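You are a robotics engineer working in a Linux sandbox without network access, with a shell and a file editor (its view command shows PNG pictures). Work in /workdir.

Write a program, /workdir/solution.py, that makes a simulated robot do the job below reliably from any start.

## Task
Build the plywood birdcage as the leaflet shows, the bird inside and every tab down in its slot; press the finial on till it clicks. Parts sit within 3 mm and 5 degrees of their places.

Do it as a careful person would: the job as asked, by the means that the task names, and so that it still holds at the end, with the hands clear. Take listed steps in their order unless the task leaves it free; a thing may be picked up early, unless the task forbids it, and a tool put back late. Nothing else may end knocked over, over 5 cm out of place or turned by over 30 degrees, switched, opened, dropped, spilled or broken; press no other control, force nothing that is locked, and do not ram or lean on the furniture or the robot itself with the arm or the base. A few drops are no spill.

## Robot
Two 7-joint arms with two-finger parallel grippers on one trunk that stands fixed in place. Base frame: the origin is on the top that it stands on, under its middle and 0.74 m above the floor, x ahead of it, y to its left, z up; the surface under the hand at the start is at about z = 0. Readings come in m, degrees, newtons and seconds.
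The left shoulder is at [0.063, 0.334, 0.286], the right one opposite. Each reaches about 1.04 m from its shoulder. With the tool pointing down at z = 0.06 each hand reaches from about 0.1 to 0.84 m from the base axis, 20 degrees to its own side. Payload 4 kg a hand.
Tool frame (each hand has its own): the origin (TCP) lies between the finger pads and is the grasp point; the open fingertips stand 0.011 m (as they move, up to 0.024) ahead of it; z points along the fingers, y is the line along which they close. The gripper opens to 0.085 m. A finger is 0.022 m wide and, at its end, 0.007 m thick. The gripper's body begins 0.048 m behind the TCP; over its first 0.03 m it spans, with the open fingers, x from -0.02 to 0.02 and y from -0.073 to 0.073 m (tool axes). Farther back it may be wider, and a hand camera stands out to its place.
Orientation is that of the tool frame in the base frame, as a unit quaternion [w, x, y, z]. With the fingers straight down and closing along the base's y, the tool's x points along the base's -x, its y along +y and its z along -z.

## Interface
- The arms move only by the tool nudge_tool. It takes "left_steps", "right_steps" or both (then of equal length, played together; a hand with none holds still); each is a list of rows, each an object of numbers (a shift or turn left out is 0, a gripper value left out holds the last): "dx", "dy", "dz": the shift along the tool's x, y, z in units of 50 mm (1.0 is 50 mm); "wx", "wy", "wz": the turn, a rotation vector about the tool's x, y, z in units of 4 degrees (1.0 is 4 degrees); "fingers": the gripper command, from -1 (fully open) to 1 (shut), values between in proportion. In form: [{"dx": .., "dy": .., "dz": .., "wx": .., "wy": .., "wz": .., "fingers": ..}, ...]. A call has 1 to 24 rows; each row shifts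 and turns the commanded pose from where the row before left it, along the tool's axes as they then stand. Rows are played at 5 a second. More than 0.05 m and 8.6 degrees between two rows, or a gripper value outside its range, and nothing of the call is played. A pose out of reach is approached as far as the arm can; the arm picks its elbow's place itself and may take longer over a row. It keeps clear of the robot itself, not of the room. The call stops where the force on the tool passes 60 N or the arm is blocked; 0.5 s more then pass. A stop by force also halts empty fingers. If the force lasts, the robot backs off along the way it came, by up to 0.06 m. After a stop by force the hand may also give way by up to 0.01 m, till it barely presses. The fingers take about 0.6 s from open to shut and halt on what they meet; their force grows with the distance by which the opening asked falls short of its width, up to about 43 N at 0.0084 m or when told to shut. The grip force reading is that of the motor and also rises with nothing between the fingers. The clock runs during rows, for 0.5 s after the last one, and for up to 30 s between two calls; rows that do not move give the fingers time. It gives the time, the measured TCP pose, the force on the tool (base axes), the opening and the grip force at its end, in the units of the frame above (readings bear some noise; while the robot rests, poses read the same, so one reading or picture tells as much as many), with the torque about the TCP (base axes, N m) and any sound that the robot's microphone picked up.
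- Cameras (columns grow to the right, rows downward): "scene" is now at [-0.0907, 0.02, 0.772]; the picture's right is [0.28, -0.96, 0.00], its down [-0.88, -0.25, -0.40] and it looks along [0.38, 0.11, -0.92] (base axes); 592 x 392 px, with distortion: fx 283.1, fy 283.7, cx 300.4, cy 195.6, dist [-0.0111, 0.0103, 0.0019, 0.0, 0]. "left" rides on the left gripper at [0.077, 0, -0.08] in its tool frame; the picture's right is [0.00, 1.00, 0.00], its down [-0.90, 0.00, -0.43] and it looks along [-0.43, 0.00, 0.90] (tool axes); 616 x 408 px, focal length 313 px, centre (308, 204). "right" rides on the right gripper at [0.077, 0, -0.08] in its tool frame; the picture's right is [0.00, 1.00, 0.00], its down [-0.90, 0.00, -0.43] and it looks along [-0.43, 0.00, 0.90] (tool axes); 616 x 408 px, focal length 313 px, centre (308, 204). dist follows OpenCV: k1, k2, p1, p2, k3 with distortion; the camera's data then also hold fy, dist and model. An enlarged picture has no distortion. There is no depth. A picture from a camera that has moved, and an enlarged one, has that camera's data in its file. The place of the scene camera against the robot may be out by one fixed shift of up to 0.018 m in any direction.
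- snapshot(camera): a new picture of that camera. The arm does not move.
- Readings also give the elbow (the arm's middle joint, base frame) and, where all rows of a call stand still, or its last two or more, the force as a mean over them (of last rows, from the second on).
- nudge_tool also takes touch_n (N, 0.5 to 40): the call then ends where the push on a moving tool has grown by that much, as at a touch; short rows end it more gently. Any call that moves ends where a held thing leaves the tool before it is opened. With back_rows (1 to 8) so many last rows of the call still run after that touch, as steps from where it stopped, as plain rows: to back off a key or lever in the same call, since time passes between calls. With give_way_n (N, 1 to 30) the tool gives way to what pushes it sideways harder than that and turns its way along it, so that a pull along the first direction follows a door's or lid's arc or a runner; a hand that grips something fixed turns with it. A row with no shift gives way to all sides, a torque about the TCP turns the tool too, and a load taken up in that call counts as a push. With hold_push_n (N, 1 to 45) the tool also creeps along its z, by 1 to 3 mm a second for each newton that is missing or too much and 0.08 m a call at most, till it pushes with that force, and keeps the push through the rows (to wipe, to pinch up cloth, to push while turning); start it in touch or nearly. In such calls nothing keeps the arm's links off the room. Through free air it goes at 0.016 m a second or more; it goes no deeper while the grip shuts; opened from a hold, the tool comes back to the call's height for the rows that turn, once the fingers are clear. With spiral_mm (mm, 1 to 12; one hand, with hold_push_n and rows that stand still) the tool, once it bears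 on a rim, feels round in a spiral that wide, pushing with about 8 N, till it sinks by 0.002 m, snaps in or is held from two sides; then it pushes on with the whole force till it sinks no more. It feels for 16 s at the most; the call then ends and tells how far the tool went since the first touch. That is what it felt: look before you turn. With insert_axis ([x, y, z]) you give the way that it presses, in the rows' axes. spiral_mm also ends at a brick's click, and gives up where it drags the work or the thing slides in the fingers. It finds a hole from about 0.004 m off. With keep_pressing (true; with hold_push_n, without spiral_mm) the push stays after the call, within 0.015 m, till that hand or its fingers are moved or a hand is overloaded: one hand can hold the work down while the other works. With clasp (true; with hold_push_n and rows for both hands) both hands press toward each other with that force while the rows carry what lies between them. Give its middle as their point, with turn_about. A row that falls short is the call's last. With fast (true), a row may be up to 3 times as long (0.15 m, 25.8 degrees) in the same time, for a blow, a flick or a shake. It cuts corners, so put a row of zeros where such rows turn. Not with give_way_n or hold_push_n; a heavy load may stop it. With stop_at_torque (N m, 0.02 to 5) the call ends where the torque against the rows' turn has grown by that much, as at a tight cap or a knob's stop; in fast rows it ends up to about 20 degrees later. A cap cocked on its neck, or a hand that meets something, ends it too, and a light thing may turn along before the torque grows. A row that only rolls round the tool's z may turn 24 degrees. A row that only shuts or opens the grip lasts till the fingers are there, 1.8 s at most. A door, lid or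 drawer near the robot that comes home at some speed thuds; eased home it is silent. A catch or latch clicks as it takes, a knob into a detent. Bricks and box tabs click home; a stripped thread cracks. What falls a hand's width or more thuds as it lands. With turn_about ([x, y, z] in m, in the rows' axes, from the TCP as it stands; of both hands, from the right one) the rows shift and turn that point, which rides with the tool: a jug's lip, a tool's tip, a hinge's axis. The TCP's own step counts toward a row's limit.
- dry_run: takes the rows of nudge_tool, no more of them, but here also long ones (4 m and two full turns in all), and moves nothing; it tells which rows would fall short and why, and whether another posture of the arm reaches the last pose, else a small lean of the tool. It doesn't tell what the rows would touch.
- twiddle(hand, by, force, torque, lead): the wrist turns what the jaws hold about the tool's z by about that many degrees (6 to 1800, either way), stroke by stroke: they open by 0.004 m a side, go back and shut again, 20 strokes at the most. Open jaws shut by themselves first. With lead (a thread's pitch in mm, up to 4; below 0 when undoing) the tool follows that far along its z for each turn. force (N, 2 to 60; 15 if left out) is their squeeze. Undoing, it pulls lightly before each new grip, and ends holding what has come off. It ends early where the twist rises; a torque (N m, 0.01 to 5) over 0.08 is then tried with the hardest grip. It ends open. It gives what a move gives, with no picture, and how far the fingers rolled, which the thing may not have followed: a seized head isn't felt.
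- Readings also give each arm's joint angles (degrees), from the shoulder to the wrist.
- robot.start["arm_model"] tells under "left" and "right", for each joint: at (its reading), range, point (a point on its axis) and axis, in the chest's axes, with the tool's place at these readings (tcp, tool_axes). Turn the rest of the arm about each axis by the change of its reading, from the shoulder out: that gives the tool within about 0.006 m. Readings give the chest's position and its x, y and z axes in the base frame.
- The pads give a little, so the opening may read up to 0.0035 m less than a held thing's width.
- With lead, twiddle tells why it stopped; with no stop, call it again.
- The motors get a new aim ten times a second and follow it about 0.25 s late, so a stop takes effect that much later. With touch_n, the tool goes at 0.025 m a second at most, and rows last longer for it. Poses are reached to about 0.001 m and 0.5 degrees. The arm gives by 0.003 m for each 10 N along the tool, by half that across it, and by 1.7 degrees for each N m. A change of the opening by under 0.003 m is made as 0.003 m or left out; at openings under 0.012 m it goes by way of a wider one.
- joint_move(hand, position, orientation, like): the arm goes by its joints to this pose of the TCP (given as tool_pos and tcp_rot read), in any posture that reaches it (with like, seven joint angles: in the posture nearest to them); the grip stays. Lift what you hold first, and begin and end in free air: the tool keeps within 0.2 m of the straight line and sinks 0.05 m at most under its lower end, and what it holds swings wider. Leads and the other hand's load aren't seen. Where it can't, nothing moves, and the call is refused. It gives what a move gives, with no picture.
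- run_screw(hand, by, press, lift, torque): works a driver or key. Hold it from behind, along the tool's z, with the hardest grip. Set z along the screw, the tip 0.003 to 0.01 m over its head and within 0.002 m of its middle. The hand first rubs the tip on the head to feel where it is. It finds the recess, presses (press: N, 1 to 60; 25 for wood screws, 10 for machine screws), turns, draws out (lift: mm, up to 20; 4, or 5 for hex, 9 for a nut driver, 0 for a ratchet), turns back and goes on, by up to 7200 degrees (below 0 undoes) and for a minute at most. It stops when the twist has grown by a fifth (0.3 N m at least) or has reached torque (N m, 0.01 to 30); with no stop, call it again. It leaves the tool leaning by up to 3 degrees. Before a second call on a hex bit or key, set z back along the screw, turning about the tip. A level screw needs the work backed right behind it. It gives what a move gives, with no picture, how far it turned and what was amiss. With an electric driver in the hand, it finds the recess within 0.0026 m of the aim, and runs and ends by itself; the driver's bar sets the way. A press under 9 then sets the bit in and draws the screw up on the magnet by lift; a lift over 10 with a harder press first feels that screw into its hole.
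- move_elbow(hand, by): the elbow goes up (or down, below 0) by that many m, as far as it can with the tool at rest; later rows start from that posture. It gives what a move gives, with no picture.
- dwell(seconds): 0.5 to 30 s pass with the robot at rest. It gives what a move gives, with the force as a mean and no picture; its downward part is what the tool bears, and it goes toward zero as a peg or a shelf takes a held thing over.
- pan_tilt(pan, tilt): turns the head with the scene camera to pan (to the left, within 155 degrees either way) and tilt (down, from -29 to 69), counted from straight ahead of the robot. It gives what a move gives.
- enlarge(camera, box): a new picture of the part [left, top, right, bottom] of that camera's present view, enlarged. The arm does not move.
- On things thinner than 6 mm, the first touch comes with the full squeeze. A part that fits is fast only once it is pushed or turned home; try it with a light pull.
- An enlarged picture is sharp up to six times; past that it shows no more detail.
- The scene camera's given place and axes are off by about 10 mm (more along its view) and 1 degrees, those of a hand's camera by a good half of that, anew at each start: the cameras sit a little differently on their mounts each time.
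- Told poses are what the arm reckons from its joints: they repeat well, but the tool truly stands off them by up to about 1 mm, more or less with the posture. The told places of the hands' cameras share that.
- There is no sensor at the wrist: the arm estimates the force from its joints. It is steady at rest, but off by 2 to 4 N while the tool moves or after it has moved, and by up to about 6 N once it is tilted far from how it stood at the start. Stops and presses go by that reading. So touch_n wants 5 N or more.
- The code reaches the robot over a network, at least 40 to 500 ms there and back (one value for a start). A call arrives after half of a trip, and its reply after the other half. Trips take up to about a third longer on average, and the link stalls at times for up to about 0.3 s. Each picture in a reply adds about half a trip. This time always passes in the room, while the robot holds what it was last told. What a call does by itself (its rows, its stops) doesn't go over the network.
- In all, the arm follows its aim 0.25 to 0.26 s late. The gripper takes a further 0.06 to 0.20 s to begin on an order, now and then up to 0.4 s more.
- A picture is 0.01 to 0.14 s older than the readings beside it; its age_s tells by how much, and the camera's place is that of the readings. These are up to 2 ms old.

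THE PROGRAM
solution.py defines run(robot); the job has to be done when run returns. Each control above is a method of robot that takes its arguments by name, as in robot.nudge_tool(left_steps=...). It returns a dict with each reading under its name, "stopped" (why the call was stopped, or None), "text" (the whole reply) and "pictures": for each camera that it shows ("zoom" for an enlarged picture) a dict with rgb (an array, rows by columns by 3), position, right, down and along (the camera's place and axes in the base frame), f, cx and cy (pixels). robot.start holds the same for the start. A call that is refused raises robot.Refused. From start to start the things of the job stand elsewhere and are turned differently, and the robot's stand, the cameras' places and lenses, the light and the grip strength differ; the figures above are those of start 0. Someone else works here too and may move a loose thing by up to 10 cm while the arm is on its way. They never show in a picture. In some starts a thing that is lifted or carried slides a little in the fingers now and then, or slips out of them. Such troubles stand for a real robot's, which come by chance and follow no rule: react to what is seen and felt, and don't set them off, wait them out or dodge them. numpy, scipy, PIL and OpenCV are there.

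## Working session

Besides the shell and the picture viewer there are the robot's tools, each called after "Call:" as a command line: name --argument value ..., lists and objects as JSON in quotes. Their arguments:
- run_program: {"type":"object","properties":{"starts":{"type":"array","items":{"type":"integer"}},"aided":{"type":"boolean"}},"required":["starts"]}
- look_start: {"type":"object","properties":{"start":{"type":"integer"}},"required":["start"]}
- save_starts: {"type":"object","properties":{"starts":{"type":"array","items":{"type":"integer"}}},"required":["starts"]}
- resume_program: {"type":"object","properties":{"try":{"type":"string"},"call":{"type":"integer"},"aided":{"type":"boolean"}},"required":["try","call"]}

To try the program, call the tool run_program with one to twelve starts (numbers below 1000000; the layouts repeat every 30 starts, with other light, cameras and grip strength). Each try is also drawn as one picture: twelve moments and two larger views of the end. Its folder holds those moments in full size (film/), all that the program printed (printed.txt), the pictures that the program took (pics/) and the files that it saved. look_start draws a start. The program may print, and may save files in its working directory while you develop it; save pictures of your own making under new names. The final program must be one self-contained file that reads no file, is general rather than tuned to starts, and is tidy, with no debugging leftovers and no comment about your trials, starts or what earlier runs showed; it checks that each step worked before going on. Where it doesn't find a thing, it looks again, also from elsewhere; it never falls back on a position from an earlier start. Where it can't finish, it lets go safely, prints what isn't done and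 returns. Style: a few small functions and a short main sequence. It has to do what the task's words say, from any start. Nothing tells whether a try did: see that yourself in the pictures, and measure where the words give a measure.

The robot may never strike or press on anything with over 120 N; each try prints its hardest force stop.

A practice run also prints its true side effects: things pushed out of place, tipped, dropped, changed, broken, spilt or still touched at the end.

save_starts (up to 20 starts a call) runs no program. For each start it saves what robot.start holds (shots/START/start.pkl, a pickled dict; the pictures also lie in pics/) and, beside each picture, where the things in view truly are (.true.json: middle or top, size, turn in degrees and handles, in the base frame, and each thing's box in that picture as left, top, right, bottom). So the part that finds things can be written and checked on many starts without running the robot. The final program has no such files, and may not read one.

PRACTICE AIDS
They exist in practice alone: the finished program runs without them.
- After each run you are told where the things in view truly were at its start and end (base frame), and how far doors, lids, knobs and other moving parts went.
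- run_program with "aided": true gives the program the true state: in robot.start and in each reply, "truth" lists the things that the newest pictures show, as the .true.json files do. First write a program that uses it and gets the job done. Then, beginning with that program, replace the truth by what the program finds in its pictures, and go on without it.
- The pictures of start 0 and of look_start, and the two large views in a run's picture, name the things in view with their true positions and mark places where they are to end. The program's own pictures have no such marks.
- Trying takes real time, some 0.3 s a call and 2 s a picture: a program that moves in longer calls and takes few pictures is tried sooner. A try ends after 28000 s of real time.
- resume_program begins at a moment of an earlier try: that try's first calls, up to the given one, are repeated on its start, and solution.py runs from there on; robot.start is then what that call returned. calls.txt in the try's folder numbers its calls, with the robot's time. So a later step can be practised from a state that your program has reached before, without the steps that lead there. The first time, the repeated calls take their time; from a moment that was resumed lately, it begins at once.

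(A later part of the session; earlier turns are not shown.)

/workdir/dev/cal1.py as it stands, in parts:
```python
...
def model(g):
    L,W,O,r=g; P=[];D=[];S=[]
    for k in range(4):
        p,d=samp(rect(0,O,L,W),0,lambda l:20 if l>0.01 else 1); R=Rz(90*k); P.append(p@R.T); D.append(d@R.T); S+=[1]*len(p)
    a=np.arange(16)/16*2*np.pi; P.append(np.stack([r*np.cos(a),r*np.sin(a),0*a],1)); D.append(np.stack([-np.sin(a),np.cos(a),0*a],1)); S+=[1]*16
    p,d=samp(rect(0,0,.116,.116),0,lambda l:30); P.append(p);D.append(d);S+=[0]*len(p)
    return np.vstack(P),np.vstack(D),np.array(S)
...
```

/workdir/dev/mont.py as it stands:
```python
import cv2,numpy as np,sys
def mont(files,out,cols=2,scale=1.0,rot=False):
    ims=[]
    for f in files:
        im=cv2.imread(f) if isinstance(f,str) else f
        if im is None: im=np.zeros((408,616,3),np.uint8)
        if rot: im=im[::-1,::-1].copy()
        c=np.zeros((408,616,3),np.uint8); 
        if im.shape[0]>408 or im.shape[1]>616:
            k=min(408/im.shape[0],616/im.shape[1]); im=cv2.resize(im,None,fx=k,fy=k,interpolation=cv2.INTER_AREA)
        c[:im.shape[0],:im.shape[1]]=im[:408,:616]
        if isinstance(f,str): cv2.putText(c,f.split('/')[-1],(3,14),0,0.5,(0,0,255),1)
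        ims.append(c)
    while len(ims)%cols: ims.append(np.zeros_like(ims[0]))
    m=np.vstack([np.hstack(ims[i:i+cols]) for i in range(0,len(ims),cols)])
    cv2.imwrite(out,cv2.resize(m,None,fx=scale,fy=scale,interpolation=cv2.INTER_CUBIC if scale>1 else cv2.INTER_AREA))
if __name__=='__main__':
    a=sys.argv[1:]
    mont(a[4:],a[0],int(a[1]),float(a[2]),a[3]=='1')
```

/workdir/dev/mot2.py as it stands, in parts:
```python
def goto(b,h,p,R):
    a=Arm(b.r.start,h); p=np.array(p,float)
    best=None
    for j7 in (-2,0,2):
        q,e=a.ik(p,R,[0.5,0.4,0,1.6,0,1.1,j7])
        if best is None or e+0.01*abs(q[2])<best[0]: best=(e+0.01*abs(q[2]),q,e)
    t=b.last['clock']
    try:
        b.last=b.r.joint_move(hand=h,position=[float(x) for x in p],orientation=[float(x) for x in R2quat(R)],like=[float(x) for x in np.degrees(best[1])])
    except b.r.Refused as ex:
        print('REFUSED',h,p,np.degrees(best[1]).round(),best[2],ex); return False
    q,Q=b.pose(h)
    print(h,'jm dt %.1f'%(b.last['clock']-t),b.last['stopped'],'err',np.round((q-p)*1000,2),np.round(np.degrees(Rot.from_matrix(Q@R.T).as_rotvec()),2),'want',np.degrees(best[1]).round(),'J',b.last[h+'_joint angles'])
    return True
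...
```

View /workdir/pics/a.png

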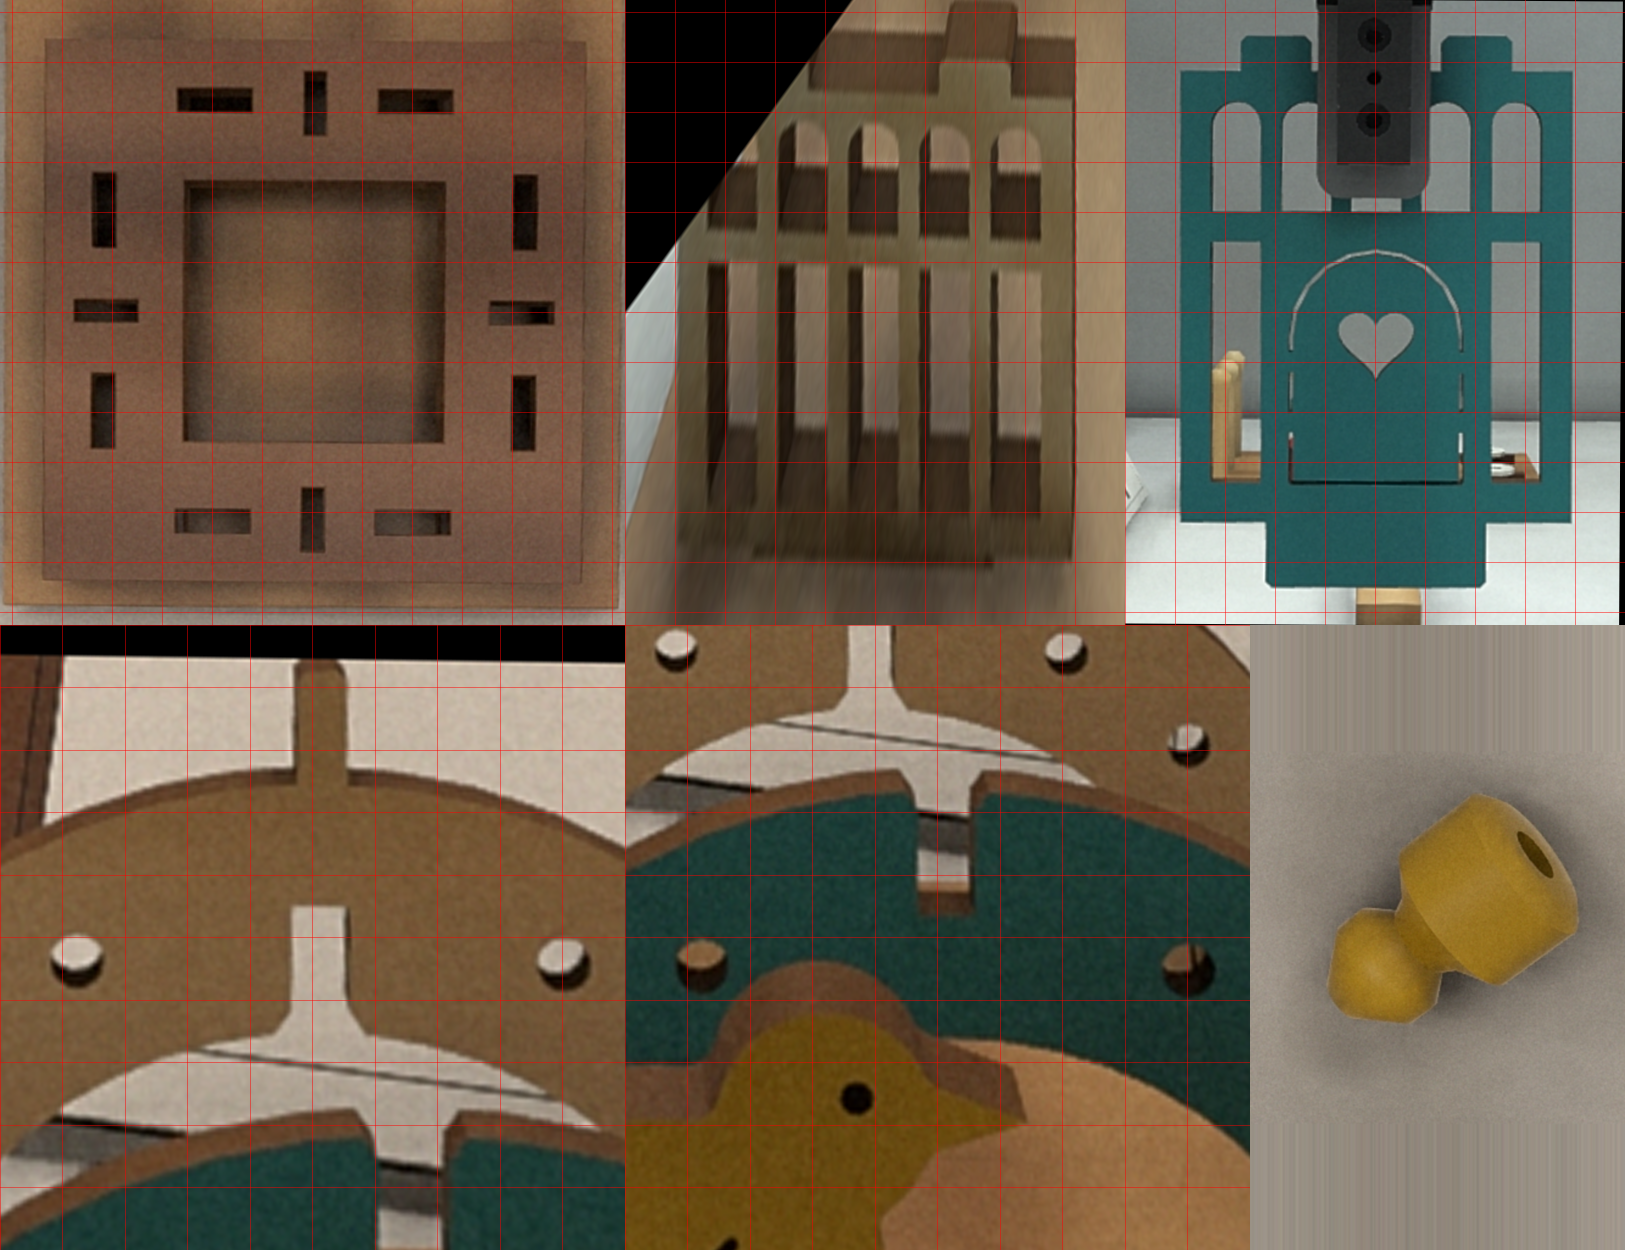

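```bash
cd /workdir; cat > dev/s1.py <<'E'
"""Builds the plywood birdcage: bird, door, three sides, roof frame, two arches and the finial.

Every part has a small 3-D model.  The cameras find a part by matching the model's edges to a
picture; a hand looks again just before each grip and each insertion, and after letting go.
Poses are 4x4 matrices in the base frame; lengths are in metres unless marked as millimetres.
"""
import itertools

import cv2
import numpy as np
from scipy.ndimage import gaussian_filter1d
from scipy.optimize import least_squares
from scipy.spatial.transform import Rotation

MM, DEG = 1e-3, np.pi / 180
inv, norm = np.linalg.inv, np.linalg.norm


class Trouble(Exception):
    """A step did not work."""


# ---------------------------------------------------------------- poses

def motion(v):
    """The pose for a shift v[:3] and a rotation vector v[3:]; v may be a stack of such."""
    v = np.asarray(v, float)
    T = np.zeros(v.shape[:-1] + (4, 4))
    T[..., :3, :3] = Rotation.from_rotvec(v[..., 3:]).as_matrix()
    T[..., :3, 3], T[..., 3, 3] = v[..., :3], 1
    return T


def amount(T):
    """The shift and rotation vector of a pose."""
    return np.r_[T[:3, 3], Rotation.from_matrix(T[:3, :3]).as_rotvec()]


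def shift(x=0.0, y=0.0, z=0.0):
    return motion([x, y, z, 0, 0, 0])


def turn(x=0.0, y=0.0, z=0.0):
    """A rotation, in degrees."""
    return motion([0, 0, 0, x * DEG, y * DEG, z * DEG])


def spread(x=0.0, y=0.0, z=0.0, rx=0.0, ry=0.0, rz=0.0):
    """Six amounts of motion, given in millimetres and degrees."""
    return np.array([x * MM, y * MM, z * MM, rx * DEG, ry * DEG, rz * DEG])


def apply(T, points):
    return points @ T[:3, :3].T + T[:3, 3]


def unit(v):
    return v / (norm(v, axis=-1, keepdims=True) + 1e-12)


def heading(v):
    return np.arctan2(v[1], v[0]) / DEG


DOWN = turn(y=180)      # fingers straight down, closing along y
UPRIGHT = turn(x=90)    # stands a drawing in the xy plane up in the xz plane


# ---------------------------------------------------------------- models of the parts (millimetres)

TABLE, DARK, PALE, PLY = (205, 203, 198), (130, 90, 70), (175, 130, 82), (185, 150, 95)
BURNT, HOLE, TEAL, YELLOW, BLACK = (100, 68, 44), (35, 27, 22), (38, 120, 115), (205, 155, 25), (45, 45, 45)


def box(w, h, x=0.0, y=0.0):
    return np.array([(-w, -h), (w, -h), (w, h), (-w, h)]) / 2 + (x, y)


def arc(a, b, start, end, n, x=0.0, y=0.0):
    t = np.linspace(start, end, n) * DEG
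    return np.c_[x + a * np.cos(t), y + b * np.sin(t)]


def disc(r, x=0.0, y=0.0):
    return arc(r, r, 0, 330, 12, x, y)


def mirrored(*pieces):
    """A whole outline from its right half, which is drawn from the bottom up."""
    half = np.vstack(pieces)
    return np.vstack([half, half[::-1] * (-1, 1)])


def fourfold(*loops):
    return [loop @ turn(z=a)[:2, :2].T for a in (0, 90, 180, 270) for loop in loops]


def plate(outline, holes, low, high, colour, rim, inside=None, frame=np.eye(4)):
    """The faces of a cut sheet, each as (loops, colour). Outlines run anticlockwise."""
    def lift(loop, z):
        return apply(frame, np.c_[loop, np.full(len(loop), z)] * MM)
    loops = [np.asarray(outline, float)] + [hole[::-1] for hole in holes]
    faces = [([lift(loop, high) for loop in loops], colour), ([lift(loop[::-1], low) for loop in loops], colour)]
    for k, loop in enumerate(loops):
        a, b = lift(loop, low), lift(loop, high)
        faces += [([np.array([a[i - 1], a[i], b[i], b[i - 1]])], inside if k and inside else rim)
                  for i in range(len(loop))]
    return faces


def lathe(profile, colour):
    """The faces of a turned part, from (radius, height) pairs that run from the bottom up."""
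    rings = [np.c_[arc(r, r, 0, 345, 24), np.full(24, z)] * MM for r, z in profile]
    faces = [([rings[0][::-1]], colour), ([rings[-1]], colour)]
    return faces + [([np.array([a[i - 1], a[i], b[i], b[i - 1]])], colour)
                    for a, b in zip(rings, rings[1:]) for i in range(24)]


class Shape:
    """Faces to draw, and points along their edges to look for in a picture."""

    def __init__(self, faces, spacing=2 * MM):
        self.loops = [loops for loops, _ in faces]
        self.colour = np.array([colour for _, colour in faces], float)
        self.corner = np.array([loops[0][0] for loops in self.loops])
        self.normal = unit(np.array([np.cross(loops[0], np.roll(loops[0], -1, 0)).sum(0) * 1e6
                                     for loops in self.loops]))
        edges = {}
        for face, loops in enumerate(self.loops):
            for loop in loops:
                for a, b in zip(loop, np.roll(loop, -1, 0)):
                    edges.setdefault(frozenset(map(tuple, np.round([a, b], 6))), [a, b]).append(face)
        rows = []
        for a, b, *sides in edges.values():
            n = int(norm(b - a) / spacing) + 1
            rows += [[*(a + (b - a) * (i + 0.5) / n), *unit(b - a), sides[0], sides[-1]] for i in range(n)]
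        rows = np.array(rows)
        self.point, self.along, self.sides = rows[:, :3], rows[:, 3:6], rows[:, 6:].astype(int)
        self.low, self.high = self.point.min(0), self.point.max(0)


def wall_shape(colour, lower_windows):
    outline = mirrored([(20.5, -13), (22, -11.5), (22, 0), (39, 0), (39, 90), (27, 90), (27, 95.8),
                        (25.8, 97), (14.2, 97), (13, 95.8), (13, 90)])
    holes = [np.vstack([[(x - 5, 62), (x + 5, 62)], arc(5, 5, 0, 180, 5, x, 79)]) for x in range(-28, 29, 14)]
    holes += [box(10, 48, x, 32) for x in lower_windows]
    return Shape(plate(outline, holes, -2, 2, colour, BURNT, frame=UPRIGHT))


def arch_shape(colour, under, crown):
    foot = [(35.5, 0), (35.5, -3.8), (36.7, -5), (46.3, -5), (47.5, -3.8), (47.5, 0)]
    outline = mirrored(under, arc(33, 28, 80, 0, 11), foot, arc(50, 48, 0, 82, 14), crown)
    holes = [disc(2.25, side * x, z) for side in (-1, 1) for x, z in ((19.4, 33.8), (31.7, 24.7), (39.4, 11.9))]
    return Shape(plate(outline, holes, -2, 2, colour, BURNT, frame=UPRIGHT))


def gripper_shape(gap):
    """A generous outline of the two fingers; it hides whatever lies behind them."""
    g, tip = gap / 2 / MM, fingertip(gap) / MM
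    pad = [(g, tip - 38), (g + 7.5, tip - 38), (g + 7.5, tip), (g, tip)]
    link = [(g + 1, -50), (72, -50), (g + 32, tip - 52), (g + 15, tip - 30), (g + 13, tip - 5), (g + 1, tip - 5)]
    frames = [turn(z=a) @ UPRIGHT for a in (90, -90)]
    return Shape([face for frame in frames for outline, half in ((pad, 11.5), (link, 10))
                  for face in plate(outline, [], -half, half, BLACK, BLACK, frame=frame)], spacing=1)


def fingertip(gap):
    """How far the fingertips stand ahead of the TCP at this opening."""
    return -0.0329 + np.sqrt(0.0571 ** 2 - (gap / 2 - 0.0051) ** 2)


BIRD_OUTLINE = [(-2, 33), (5, 33.7), (10.5, 37), (13.8, 42), (14.2, 47.5), (17.6, 51.5), (22.7, 53.3), (17.6, 55.3),
                (15, 58.5), (10.5, 60), (6, 58.3), (3.5, 54), (2.5, 50.5), (-3, 50.5), (-10, 50.5), (-25, 56),
                (-22.2, 47.5), (-16, 42), (-10, 36)]
FINIAL_PROFILE = [(3, 0), (8.8, 1.5), (8.8, 11.5), (3.2, 15.5), (3.2, 17), (6, 19.5), (6.2, 22), (4.5, 25.5), (0.5, 28)]
LEAFLET_LEAN = 35.0
SHAPES = {
    "plinth": Shape(plate(box(116, 116), fourfold(box(45, 4.6, 0, 42)) + [disc(3.5)], 0, 18, DARK, BURNT, HOLE)
                    + plate(box(110, 110), [], 1, 4, HOLE, HOLE)),
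    "stand": Shape(plate(box(100, 230), [], 0, 18, PALE, PALE), 3 * MM),
    "board": Shape(plate(box(130, 285), [], 0, 14, PALE, PALE), 3 * MM),
    "leaflet": Shape(plate(box(420, 323, 0, 161.5), [], -3, 0, (235, 235, 230), BLACK, frame=turn(x=90 - LEAFLET_LEAN)),
                     5 * MM),
    "door": wall_shape(TEAL, (-28, 28)),
    "side": wall_shape(PLY, range(-28, 29, 14)),
    "roof frame": Shape(plate(box(108, 108), [box(52, 52)] + fourfold(box(15.2, 5, -20, 42), box(15.2, 5, 20, 42),
                                                                      box(4.6, 13, 0, 41.5)), 0, 6, DARK, BURNT, HOLE)),
    "slotted arch": arch_shape(TEAL, [(1, 28)], [(3.5, 47.9), (2.3, 46), (2.3, 38)]),
    "spiked arch": arch_shape(PLY, [(2.3, 38), (2.3, 30), (3.6, 27.8)], [(2, 48), (2, 56), (1, 57)]),
    "bird": Shape(plate(BIRD_OUTLINE, [], -3, 3, YELLOW, BURNT, frame=UPRIGHT)
                  + lathe([(3, -9), (3, -0.1), (6, 0), (6, 20), (2.9, 26), (2.9, 34)], PLY)),
    "finial": Shape(lathe(FINIAL_PROFILE, YELLOW), 1 * MM),
}


class Thing:
    """A part as the program believes it to be: a shape, and its place on whatever carries it."""

    def __init__(self, name, base=None, local=np.eye(4), shape=None):
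        self.name, self.base, self.local, self.shape = name, base, local, shape or SHAPES[name]

    @property
    def pose(self):
        return self.base.pose @ self.local if self.base else self.local

    @pose.setter
    def pose(self, T):
        self.local = inv(self.base.pose) @ T if self.base else T

    def put(self, base, pose):
        self.base = base
        self.pose = pose

    def rides_on(self, other):
        return self is other or (self.base is not None and self.base.rides_on(other))


# ---------------------------------------------------------------- seeing

class Picture:
    """One picture without distortion, and the pose of the camera that took it."""

    def __init__(self, data, correction=np.eye(4)):
        self.rgb = data["rgb"].astype(np.float32)
        self.f, self.centre = data["f"], np.array([data["cx"], data["cy"]])
        self.told = camera_pose(data)
        self.pose = self.told @ correction

    def pixels(self, seen):
        """Pixels of points that are given in the camera's frame."""
        return self.centre + self.f * seen[..., :2] / np.maximum(seen[..., 2:], 1e-3)

    def on_plane(self, pixels, z):
        """Where the rays through these pixels meet the level z."""
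        rays = np.c_[(pixels - self.centre) / self.f, np.ones(len(pixels))] @ self.pose[:3, :3].T
        return self.pose[:3, 3] + rays * ((z - self.pose[2, 3]) / rays[:, 2:])


def camera_pose(data):
    T = shift(*data["position"])
    T[:3, :3] = Rotation.from_matrix(np.c_[data["right"], data["down"], data["along"]]).as_matrix()
    return T


def sample(image, pixels, how=cv2.INTER_LINEAR):
    """Values of an image at an (m, n, 2) array of pixels."""
    return cv2.remap(image, pixels.astype(np.float32), None, how, borderMode=cv2.BORDER_REPLICATE)


def render(pic, things):
    """Flat colour, inverse depth and face number of each pixel, as the picture should show them."""
    h, w = pic.rgb.shape[:2]
    near, number = np.zeros((h, w), np.float32), np.zeros((h, w), np.float32)
    colours, firsts = [TABLE], []
    u, v = (np.arange(w) - pic.centre[0]) / pic.f, (np.arange(h) - pic.centre[1]) / pic.f
    for thing in things:
        shape, T = thing.shape, inv(pic.pose) @ thing.pose
        normal = shape.normal @ T[:3, :3].T
        offset = (normal * apply(T, shape.corner)).sum(1)
        firsts.append(len(colours))
        colours += list(shape.colour * (0.62 + 0.38 * np.clip(shape.normal @ thing.pose[2, :3], -0.3, 1))[:, None])
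        for face in np.flatnonzero(offset < -1e-5):
            loops = [pic.pixels(apply(T, loop)).clip(-3e4, 3e4) for loop in shape.loops[face]]
            x0, y0 = np.maximum(loops[0].min(0), 0).astype(int)
            x1, y1 = np.minimum(loops[0].max(0) + 2, (w, h)).astype(int)
            if x1 > x0 and y1 > y0:
                mask = np.zeros((y1 - y0, x1 - x0), np.uint8)
                cv2.fillPoly(mask, [np.round((loop - (x0, y0)) * 16).astype(np.int32) for loop in loops], 1, shift=4)
                a, b, c = normal[face] / offset[face]
                depths = apply(T, shape.loops[face][0])[:, 2]
                here = np.minimum(a * u[x0:x1] + b * v[y0:y1, None] + c, 1 / max(depths.min(), 1e-3))
                front = (mask > 0) & (here > near[y0:y1, x0:x1])
                near[y0:y1, x0:x1][front] = here[front]
                number[y0:y1, x0:x1][front] = firsts[-1] + face
    return np.array(colours, np.float32)[number.astype(int)], near, number, firsts


def visible_edges(pic, things, wanted, gap=2.0):
    """Edge points of the wanted things that should show: base frame points, directions along the
    edge, and the step in colour between `gap` pixels on one side and on the other."""
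    colour, near, number, firsts = render(pic, things)
    colour = cv2.GaussianBlur(colour, (0, 0), gap / 3)
    found = [np.zeros((0, 9))]
    for thing in wanted:
        shape, T = thing.shape, inv(pic.pose) @ thing.pose
        seen, normals = apply(T, shape.point), shape.normal[shape.sides] @ T[:3, :3].T
        facing = ((normals * seen[:, None]).sum(2) < 0).sum(1)
        crease = (normals[:, 0] * normals[:, 1]).sum(1) < 0.7
        at, across = edge_pixels(pic, seen, shape.along @ T[:3, :3].T)
        keep = ((facing == 1) | (facing == 2) & crease) & (seen[:, 2] > 0.02)
        keep &= (at > 5).all(1) & (at < np.array(pic.rgb.shape[1::-1]) - 6).all(1)
        sides = np.array([-1, 1])[:, None, None] * across
        own = sample(number, at + 1.5 * sides, cv2.INTER_NEAREST)[..., None] == shape.sides + firsts[things.index(thing)]
        free = sample(near, at + 1.5 * sides, cv2.INTER_NEAREST) * (seen[:, 2] - 3 * MM) < 1
        step = np.diff(sample(colour, at + gap * sides), axis=0)[0]
        keep &= (own.any(2) | free).all(0) & (norm(step, axis=1) > 25)
        found.append(np.c_[apply(thing.pose, shape.point), shape.along @ thing.pose[:3, :3].T, step][keep])
    return np.split(np.vstack(found), 3, axis=1)


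def edge_pixels(pic, seen, along):
    """Pixels of edge points given in the camera's frame, and the direction across the edge there."""
    at = pic.pixels(seen)
    tangent = unit(pic.pixels(seen + 1e-4 * along) - at)
    return at, np.c_[-tangent[:, 1], tangent[:, 0]]


def scan(pic, things, thing, span, tolerance, frame=None, wanted=None):
    """Tries a grid of motions of the thing, up to `span` in `frame`, and moves it to the one that
    suits the picture best. Returns how well that suits, at most 1."""
    frame = thing.pose if frame is None else frame
    gap = max(1.5, tolerance * pic.f / (inv(pic.pose) @ thing.pose)[2, 3])
    points, along, step = visible_edges(pic, things, wanted or [t for t in things if t.rides_on(thing)], gap)
    if len(points) < 10:
        return 0.0
    chosen = np.random.default_rng(0).permutation(len(points))[:250]
    points, along, step = points[chosen], along[chosen], step[chosen]
    seen = apply(inv(pic.pose), points)
    across = np.c_[edge_pixels(pic, seen, along @ pic.pose[:3, :3])[1], np.zeros(len(seen))] * gap * seen[:, 2:] / pic.f
    probes = apply(inv(frame) @ pic.pose, np.vstack([seen - across, seen + across]))
    pitch = np.repeat([tolerance, tolerance / np.percentile(norm(probes, axis=1), 80)], 3)
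    axes = [np.linspace(-s, s, 2 * int(np.ceil(s / p)) + 1) for s, p in zip(span, pitch)]
    grid = np.stack(np.meshgrid(*axes), -1).reshape(-1, 6)
    image, size = cv2.GaussianBlur(pic.rgb, (0, 0), gap / 3), norm(step, axis=1)
    probes, scores = np.c_[probes, np.ones(len(probes))].T.astype(np.float32), []
    for part in np.array_split(grid, len(grid) // 2000 + 1):
        moved = ((inv(pic.pose) @ frame @ motion(part))[:, :3].astype(np.float32) @ probes).transpose(0, 2, 1)
        a, b = np.split(sample(image, pic.pixels(moved)), 2, axis=1)
        match = np.einsum("hnc,nc->hn", b - a, (step / size[:, None] ** 2).astype(np.float32))
        scores.append(np.clip(match / 0.6, -0.5, 1) @ np.minimum(size, 80) / np.minimum(size, 80).sum())
    scores = np.concatenate(scores)
    thing.pose = frame @ motion(grid[scores.argmax()]) @ inv(frame) @ thing.pose
    return scores.max()


def find_edges(pic, at, across, step, reach):
    """Offsets, along `across`, of the picture's edges that match the expected colour steps; NaN for none."""
    s = np.arange(-reach - 3, reach + 3.1, 0.5)
    line = at[:, None] + across[:, None] * s[:, None]
    beside = np.c_[across[:, 1], -across[:, 0]][:, None]
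    profile = np.einsum("nsc,nc->ns", sum(sample(pic.rgb, line + k * beside) for k in (-1.5, 0, 1.5)) / 3, unit(step))
    slope = 2 * gaussian_filter1d(profile, 2.0, axis=1, order=1, mode="nearest")
    peak = (slope[:, 1:-1] >= slope[:, :-2]) & (slope[:, 1:-1] > slope[:, 2:]) & (np.abs(s[1:-1]) <= reach)
    merit = peak * np.minimum(slope[:, 1:-1], 0.3 * norm(step, axis=1)[:, None]) * (1 - 0.4 * (s[1:-1] / reach) ** 2)
    i, rows = merit.argmax(1) + 1, np.arange(len(at))
    a, b, c = slope[rows, i - 1], slope[rows, i], slope[rows, i + 1]
    offset = s[i] + 0.25 * (a - c) / np.minimum(a - 2 * b + c, -1e-6)
    return np.where(merit.max(1) > np.maximum(1.5, 0.035 * norm(step, axis=1)), offset, np.nan)


def fit(pic, things, thing, slack, reach=2 * MM, frame=None, wanted=None):
    """Moves the thing so that its edges lie on the picture's. `slack` is how far it may be expected
    to move in `frame`, `reach` how far off an edge may be. Returns the share of edges that were found."""
    frame = thing.pose if frame is None else frame
    wanted = wanted or [t for t in things if t.rides_on(thing)]
    held, x = inv(frame) @ thing.pose, np.zeros(6)
    widest = max(3.0, reach * pic.f / (inv(pic.pose) @ thing.pose)[2, 3])
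    for k, radius in enumerate(np.geomspace(widest, 2.5, 6)):
        if k % 2 == 0:
            points, along, step = visible_edges(pic, things, wanted)
            if len(points) < 12:
                return 0.0
            back = inv(frame @ motion(x))
            points, along = apply(back, points), along @ back[:3, :3].T
        T = inv(pic.pose) @ frame @ motion(x)
        seen = apply(T, points)
        at, across = edge_pixels(pic, seen, along @ T[:3, :3].T)
        offset = find_edges(pic, at, across, step, radius)
        good = np.isfinite(offset)
        pull = np.c_[across, -(across * seen[:, :2]).sum(1) / seen[:, 2]] * pic.f / seen[:, 2:] @ T[:3, :3]
        J, offset, dx = np.c_[pull, np.cross(points, pull)][good], offset[good], np.zeros(6)
        prior = 1 / np.maximum(slack, 1e-7) ** 2
        for scale in np.geomspace(radius, max(0.5, radius / 6), 5):
            weight = 1 / (1 + ((offset - J @ dx) / scale) ** 2)
            dx = np.linalg.solve(J.T * weight @ J + np.diag(prior), J.T * weight @ offset - prior * x)
        x = amount(motion(x) @ motion(dx))
        thing.pose = frame @ motion(x) @ held
    return (np.abs(offset - J @ dx) < 1.2).sum() / len(points)
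E
cat > dev/ov.py <<'E'
def overlay(pic, things, wanted):
    im = np.clip(pic.rgb[..., ::-1], 0, 255).astype(np.uint8).copy()
    pts, along, step = visible_edges(pic, things, wanted)
    if len(pts):
        at, across = edge_pixels(pic, apply(inv(pic.pose), pts), along @ pic.pose[:3, :3])
        off = find_edges(pic, at, across, step, 2.5)
        for u, o in zip(at, off):
            cv2.circle(im, (int(u[0]*16), int(u[1]*16)), 10, (0,255,0) if abs(o) < 1.2 else (0,0,255), -1, cv2.LINE_AA, 4)
    return im
def show(T):
    return np.r_[T[:3,3]*1000, Rotation.from_matrix(T[:3,:3]).as_euler('xyz', degrees=True)].round(2).tolist()
E
cat > dev/t1.py <<'E'
import sys,pickle,time; sys.path.insert(0,'dev')
t0=time.time()
exec(open('dev/s1.py').read()); exec(open('dev/ov.py').read()); print('load',time.time()-t0)
from mont import mont
L=lambda n:pickle.load(open(n+'.pkl','rb'))
MR=motion(spread(4.377,-0.573,-13.3,-0.7,0.195,0.579))
stand=Thing('stand',None,shift(.261,.33)@turn(z=-63)); board=Thing('board',None,shift(.377,-.093)@turn(z=-74)); pl=Thing('plinth',None,shift(.333,.126)@turn(z=-162))
W=[stand,board,pl]+[Thing('side' if k else 'door',stand,shift(0,-.09+.06*k,.018)) for k in range(4)]
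W+=[Thing('bird',board,shift(-.025,.0075,.014)),Thing('roof frame',board,shift(0,-.0825,.022)),Thing('slotted arch',board,shift(0,.0625,.014)),Thing('spiked arch',board,shift(0,.1225,.014))]
fin=Thing('finial',None,shift(.223,.053,.008)@turn(z=-40)@turn(y=102)@shift(z=-.014))
ov=[]
for n,t,gap in(('007_start0/caged_pre',stand,.03),('007_start0/yellowb_pre',board,.03),('005_start0/bird',board,.085),('005_start0/arch',board,.085),('006_start0/cal_right0',pl,.085),('005_start0/fin',fin,.085),('005_start0/fin2',fin,.085),('005_start0/fin3',fin,.085),('007_start0/open_r',board,.085)):
    pic=Picture(L('runs/'+n),MR); tool=pic.told@inv(shift(.0755,-.0004,-.0794)@motion(np.r_[0,0,0,Rotation.from_matrix(np.array([[0,1,0],[-0.9029,0,-0.43],[-0.43,0,0.9029]]).T).as_rotvec()]))
    g=Thing('g',None,tool,gripper_shape(gap)); T=W+[g,fin]
    t0=time.time(); F=shift(*t.pose[:3,3])
    s=scan(pic,T,t,spread(15,15,0,0,0,5 if t is not fin else 60),2*MM,F); t1=time.time()
    q=fit(pic,T,t,spread(5,5,2,.3,.3,3) if t is not fin else spread(3,3,3,5,5,5))
    print(n,round(s,2),round(q,2),show(t.pose),round(t1-t0,2),round(time.time()-t1,2))
    ov.append(overlay(pic,T,[x for x in T if x.rides_on(t)]))
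mont(ov,'pics/a.png',3,1)
E
python3 dev/t1.py
```

```text
load 0.9972658157348633
007_start0/caged_pre 0.8 0.96 [261.91, 327.42, -1.01, -0.34, 0.48, -63.95] 0.16 0.1
007_start0/yellowb_pre 0.67 0.77 [378.23, -92.08, 0.44, 0.19, -0.42, -74.28] 0.09 0.11
005_start0/bird 0.9 0.73 [377.27, -93.42, -0.44, 0.41, 0.45, -74.05] 0.08 0.1
005_start0/arch 0.9 0.78 [377.79, -93.21, -0.69, 0.39, 0.51, -74.07] 0.15 0.14
006_start0/cal_right0 0.86 0.98 [333.59, 125.39, -0.42, 0.14, 0.21, -162.1] 0.06 0.08
005_start0/fin 0.45 0.49 [210.76, 58.62, 9.85, -173.16, 79.46, 160.11] 0.12 0.08
005_start0/fin2 0.79 0.64 [210.81, 58.4, 10.44, 165.6, 75.56, 139.08] 0.1 0.07
005_start0/fin3 0.72 0.46 [212.43, 57.44, 10.4, 174.1, 78.51, 147.88] 0.11 0.07
007_start0/open_r 0.49 0.6 [378.27, -92.57, -0.54, 0.34, 0.27, -74.28] 0.08 0.11
```

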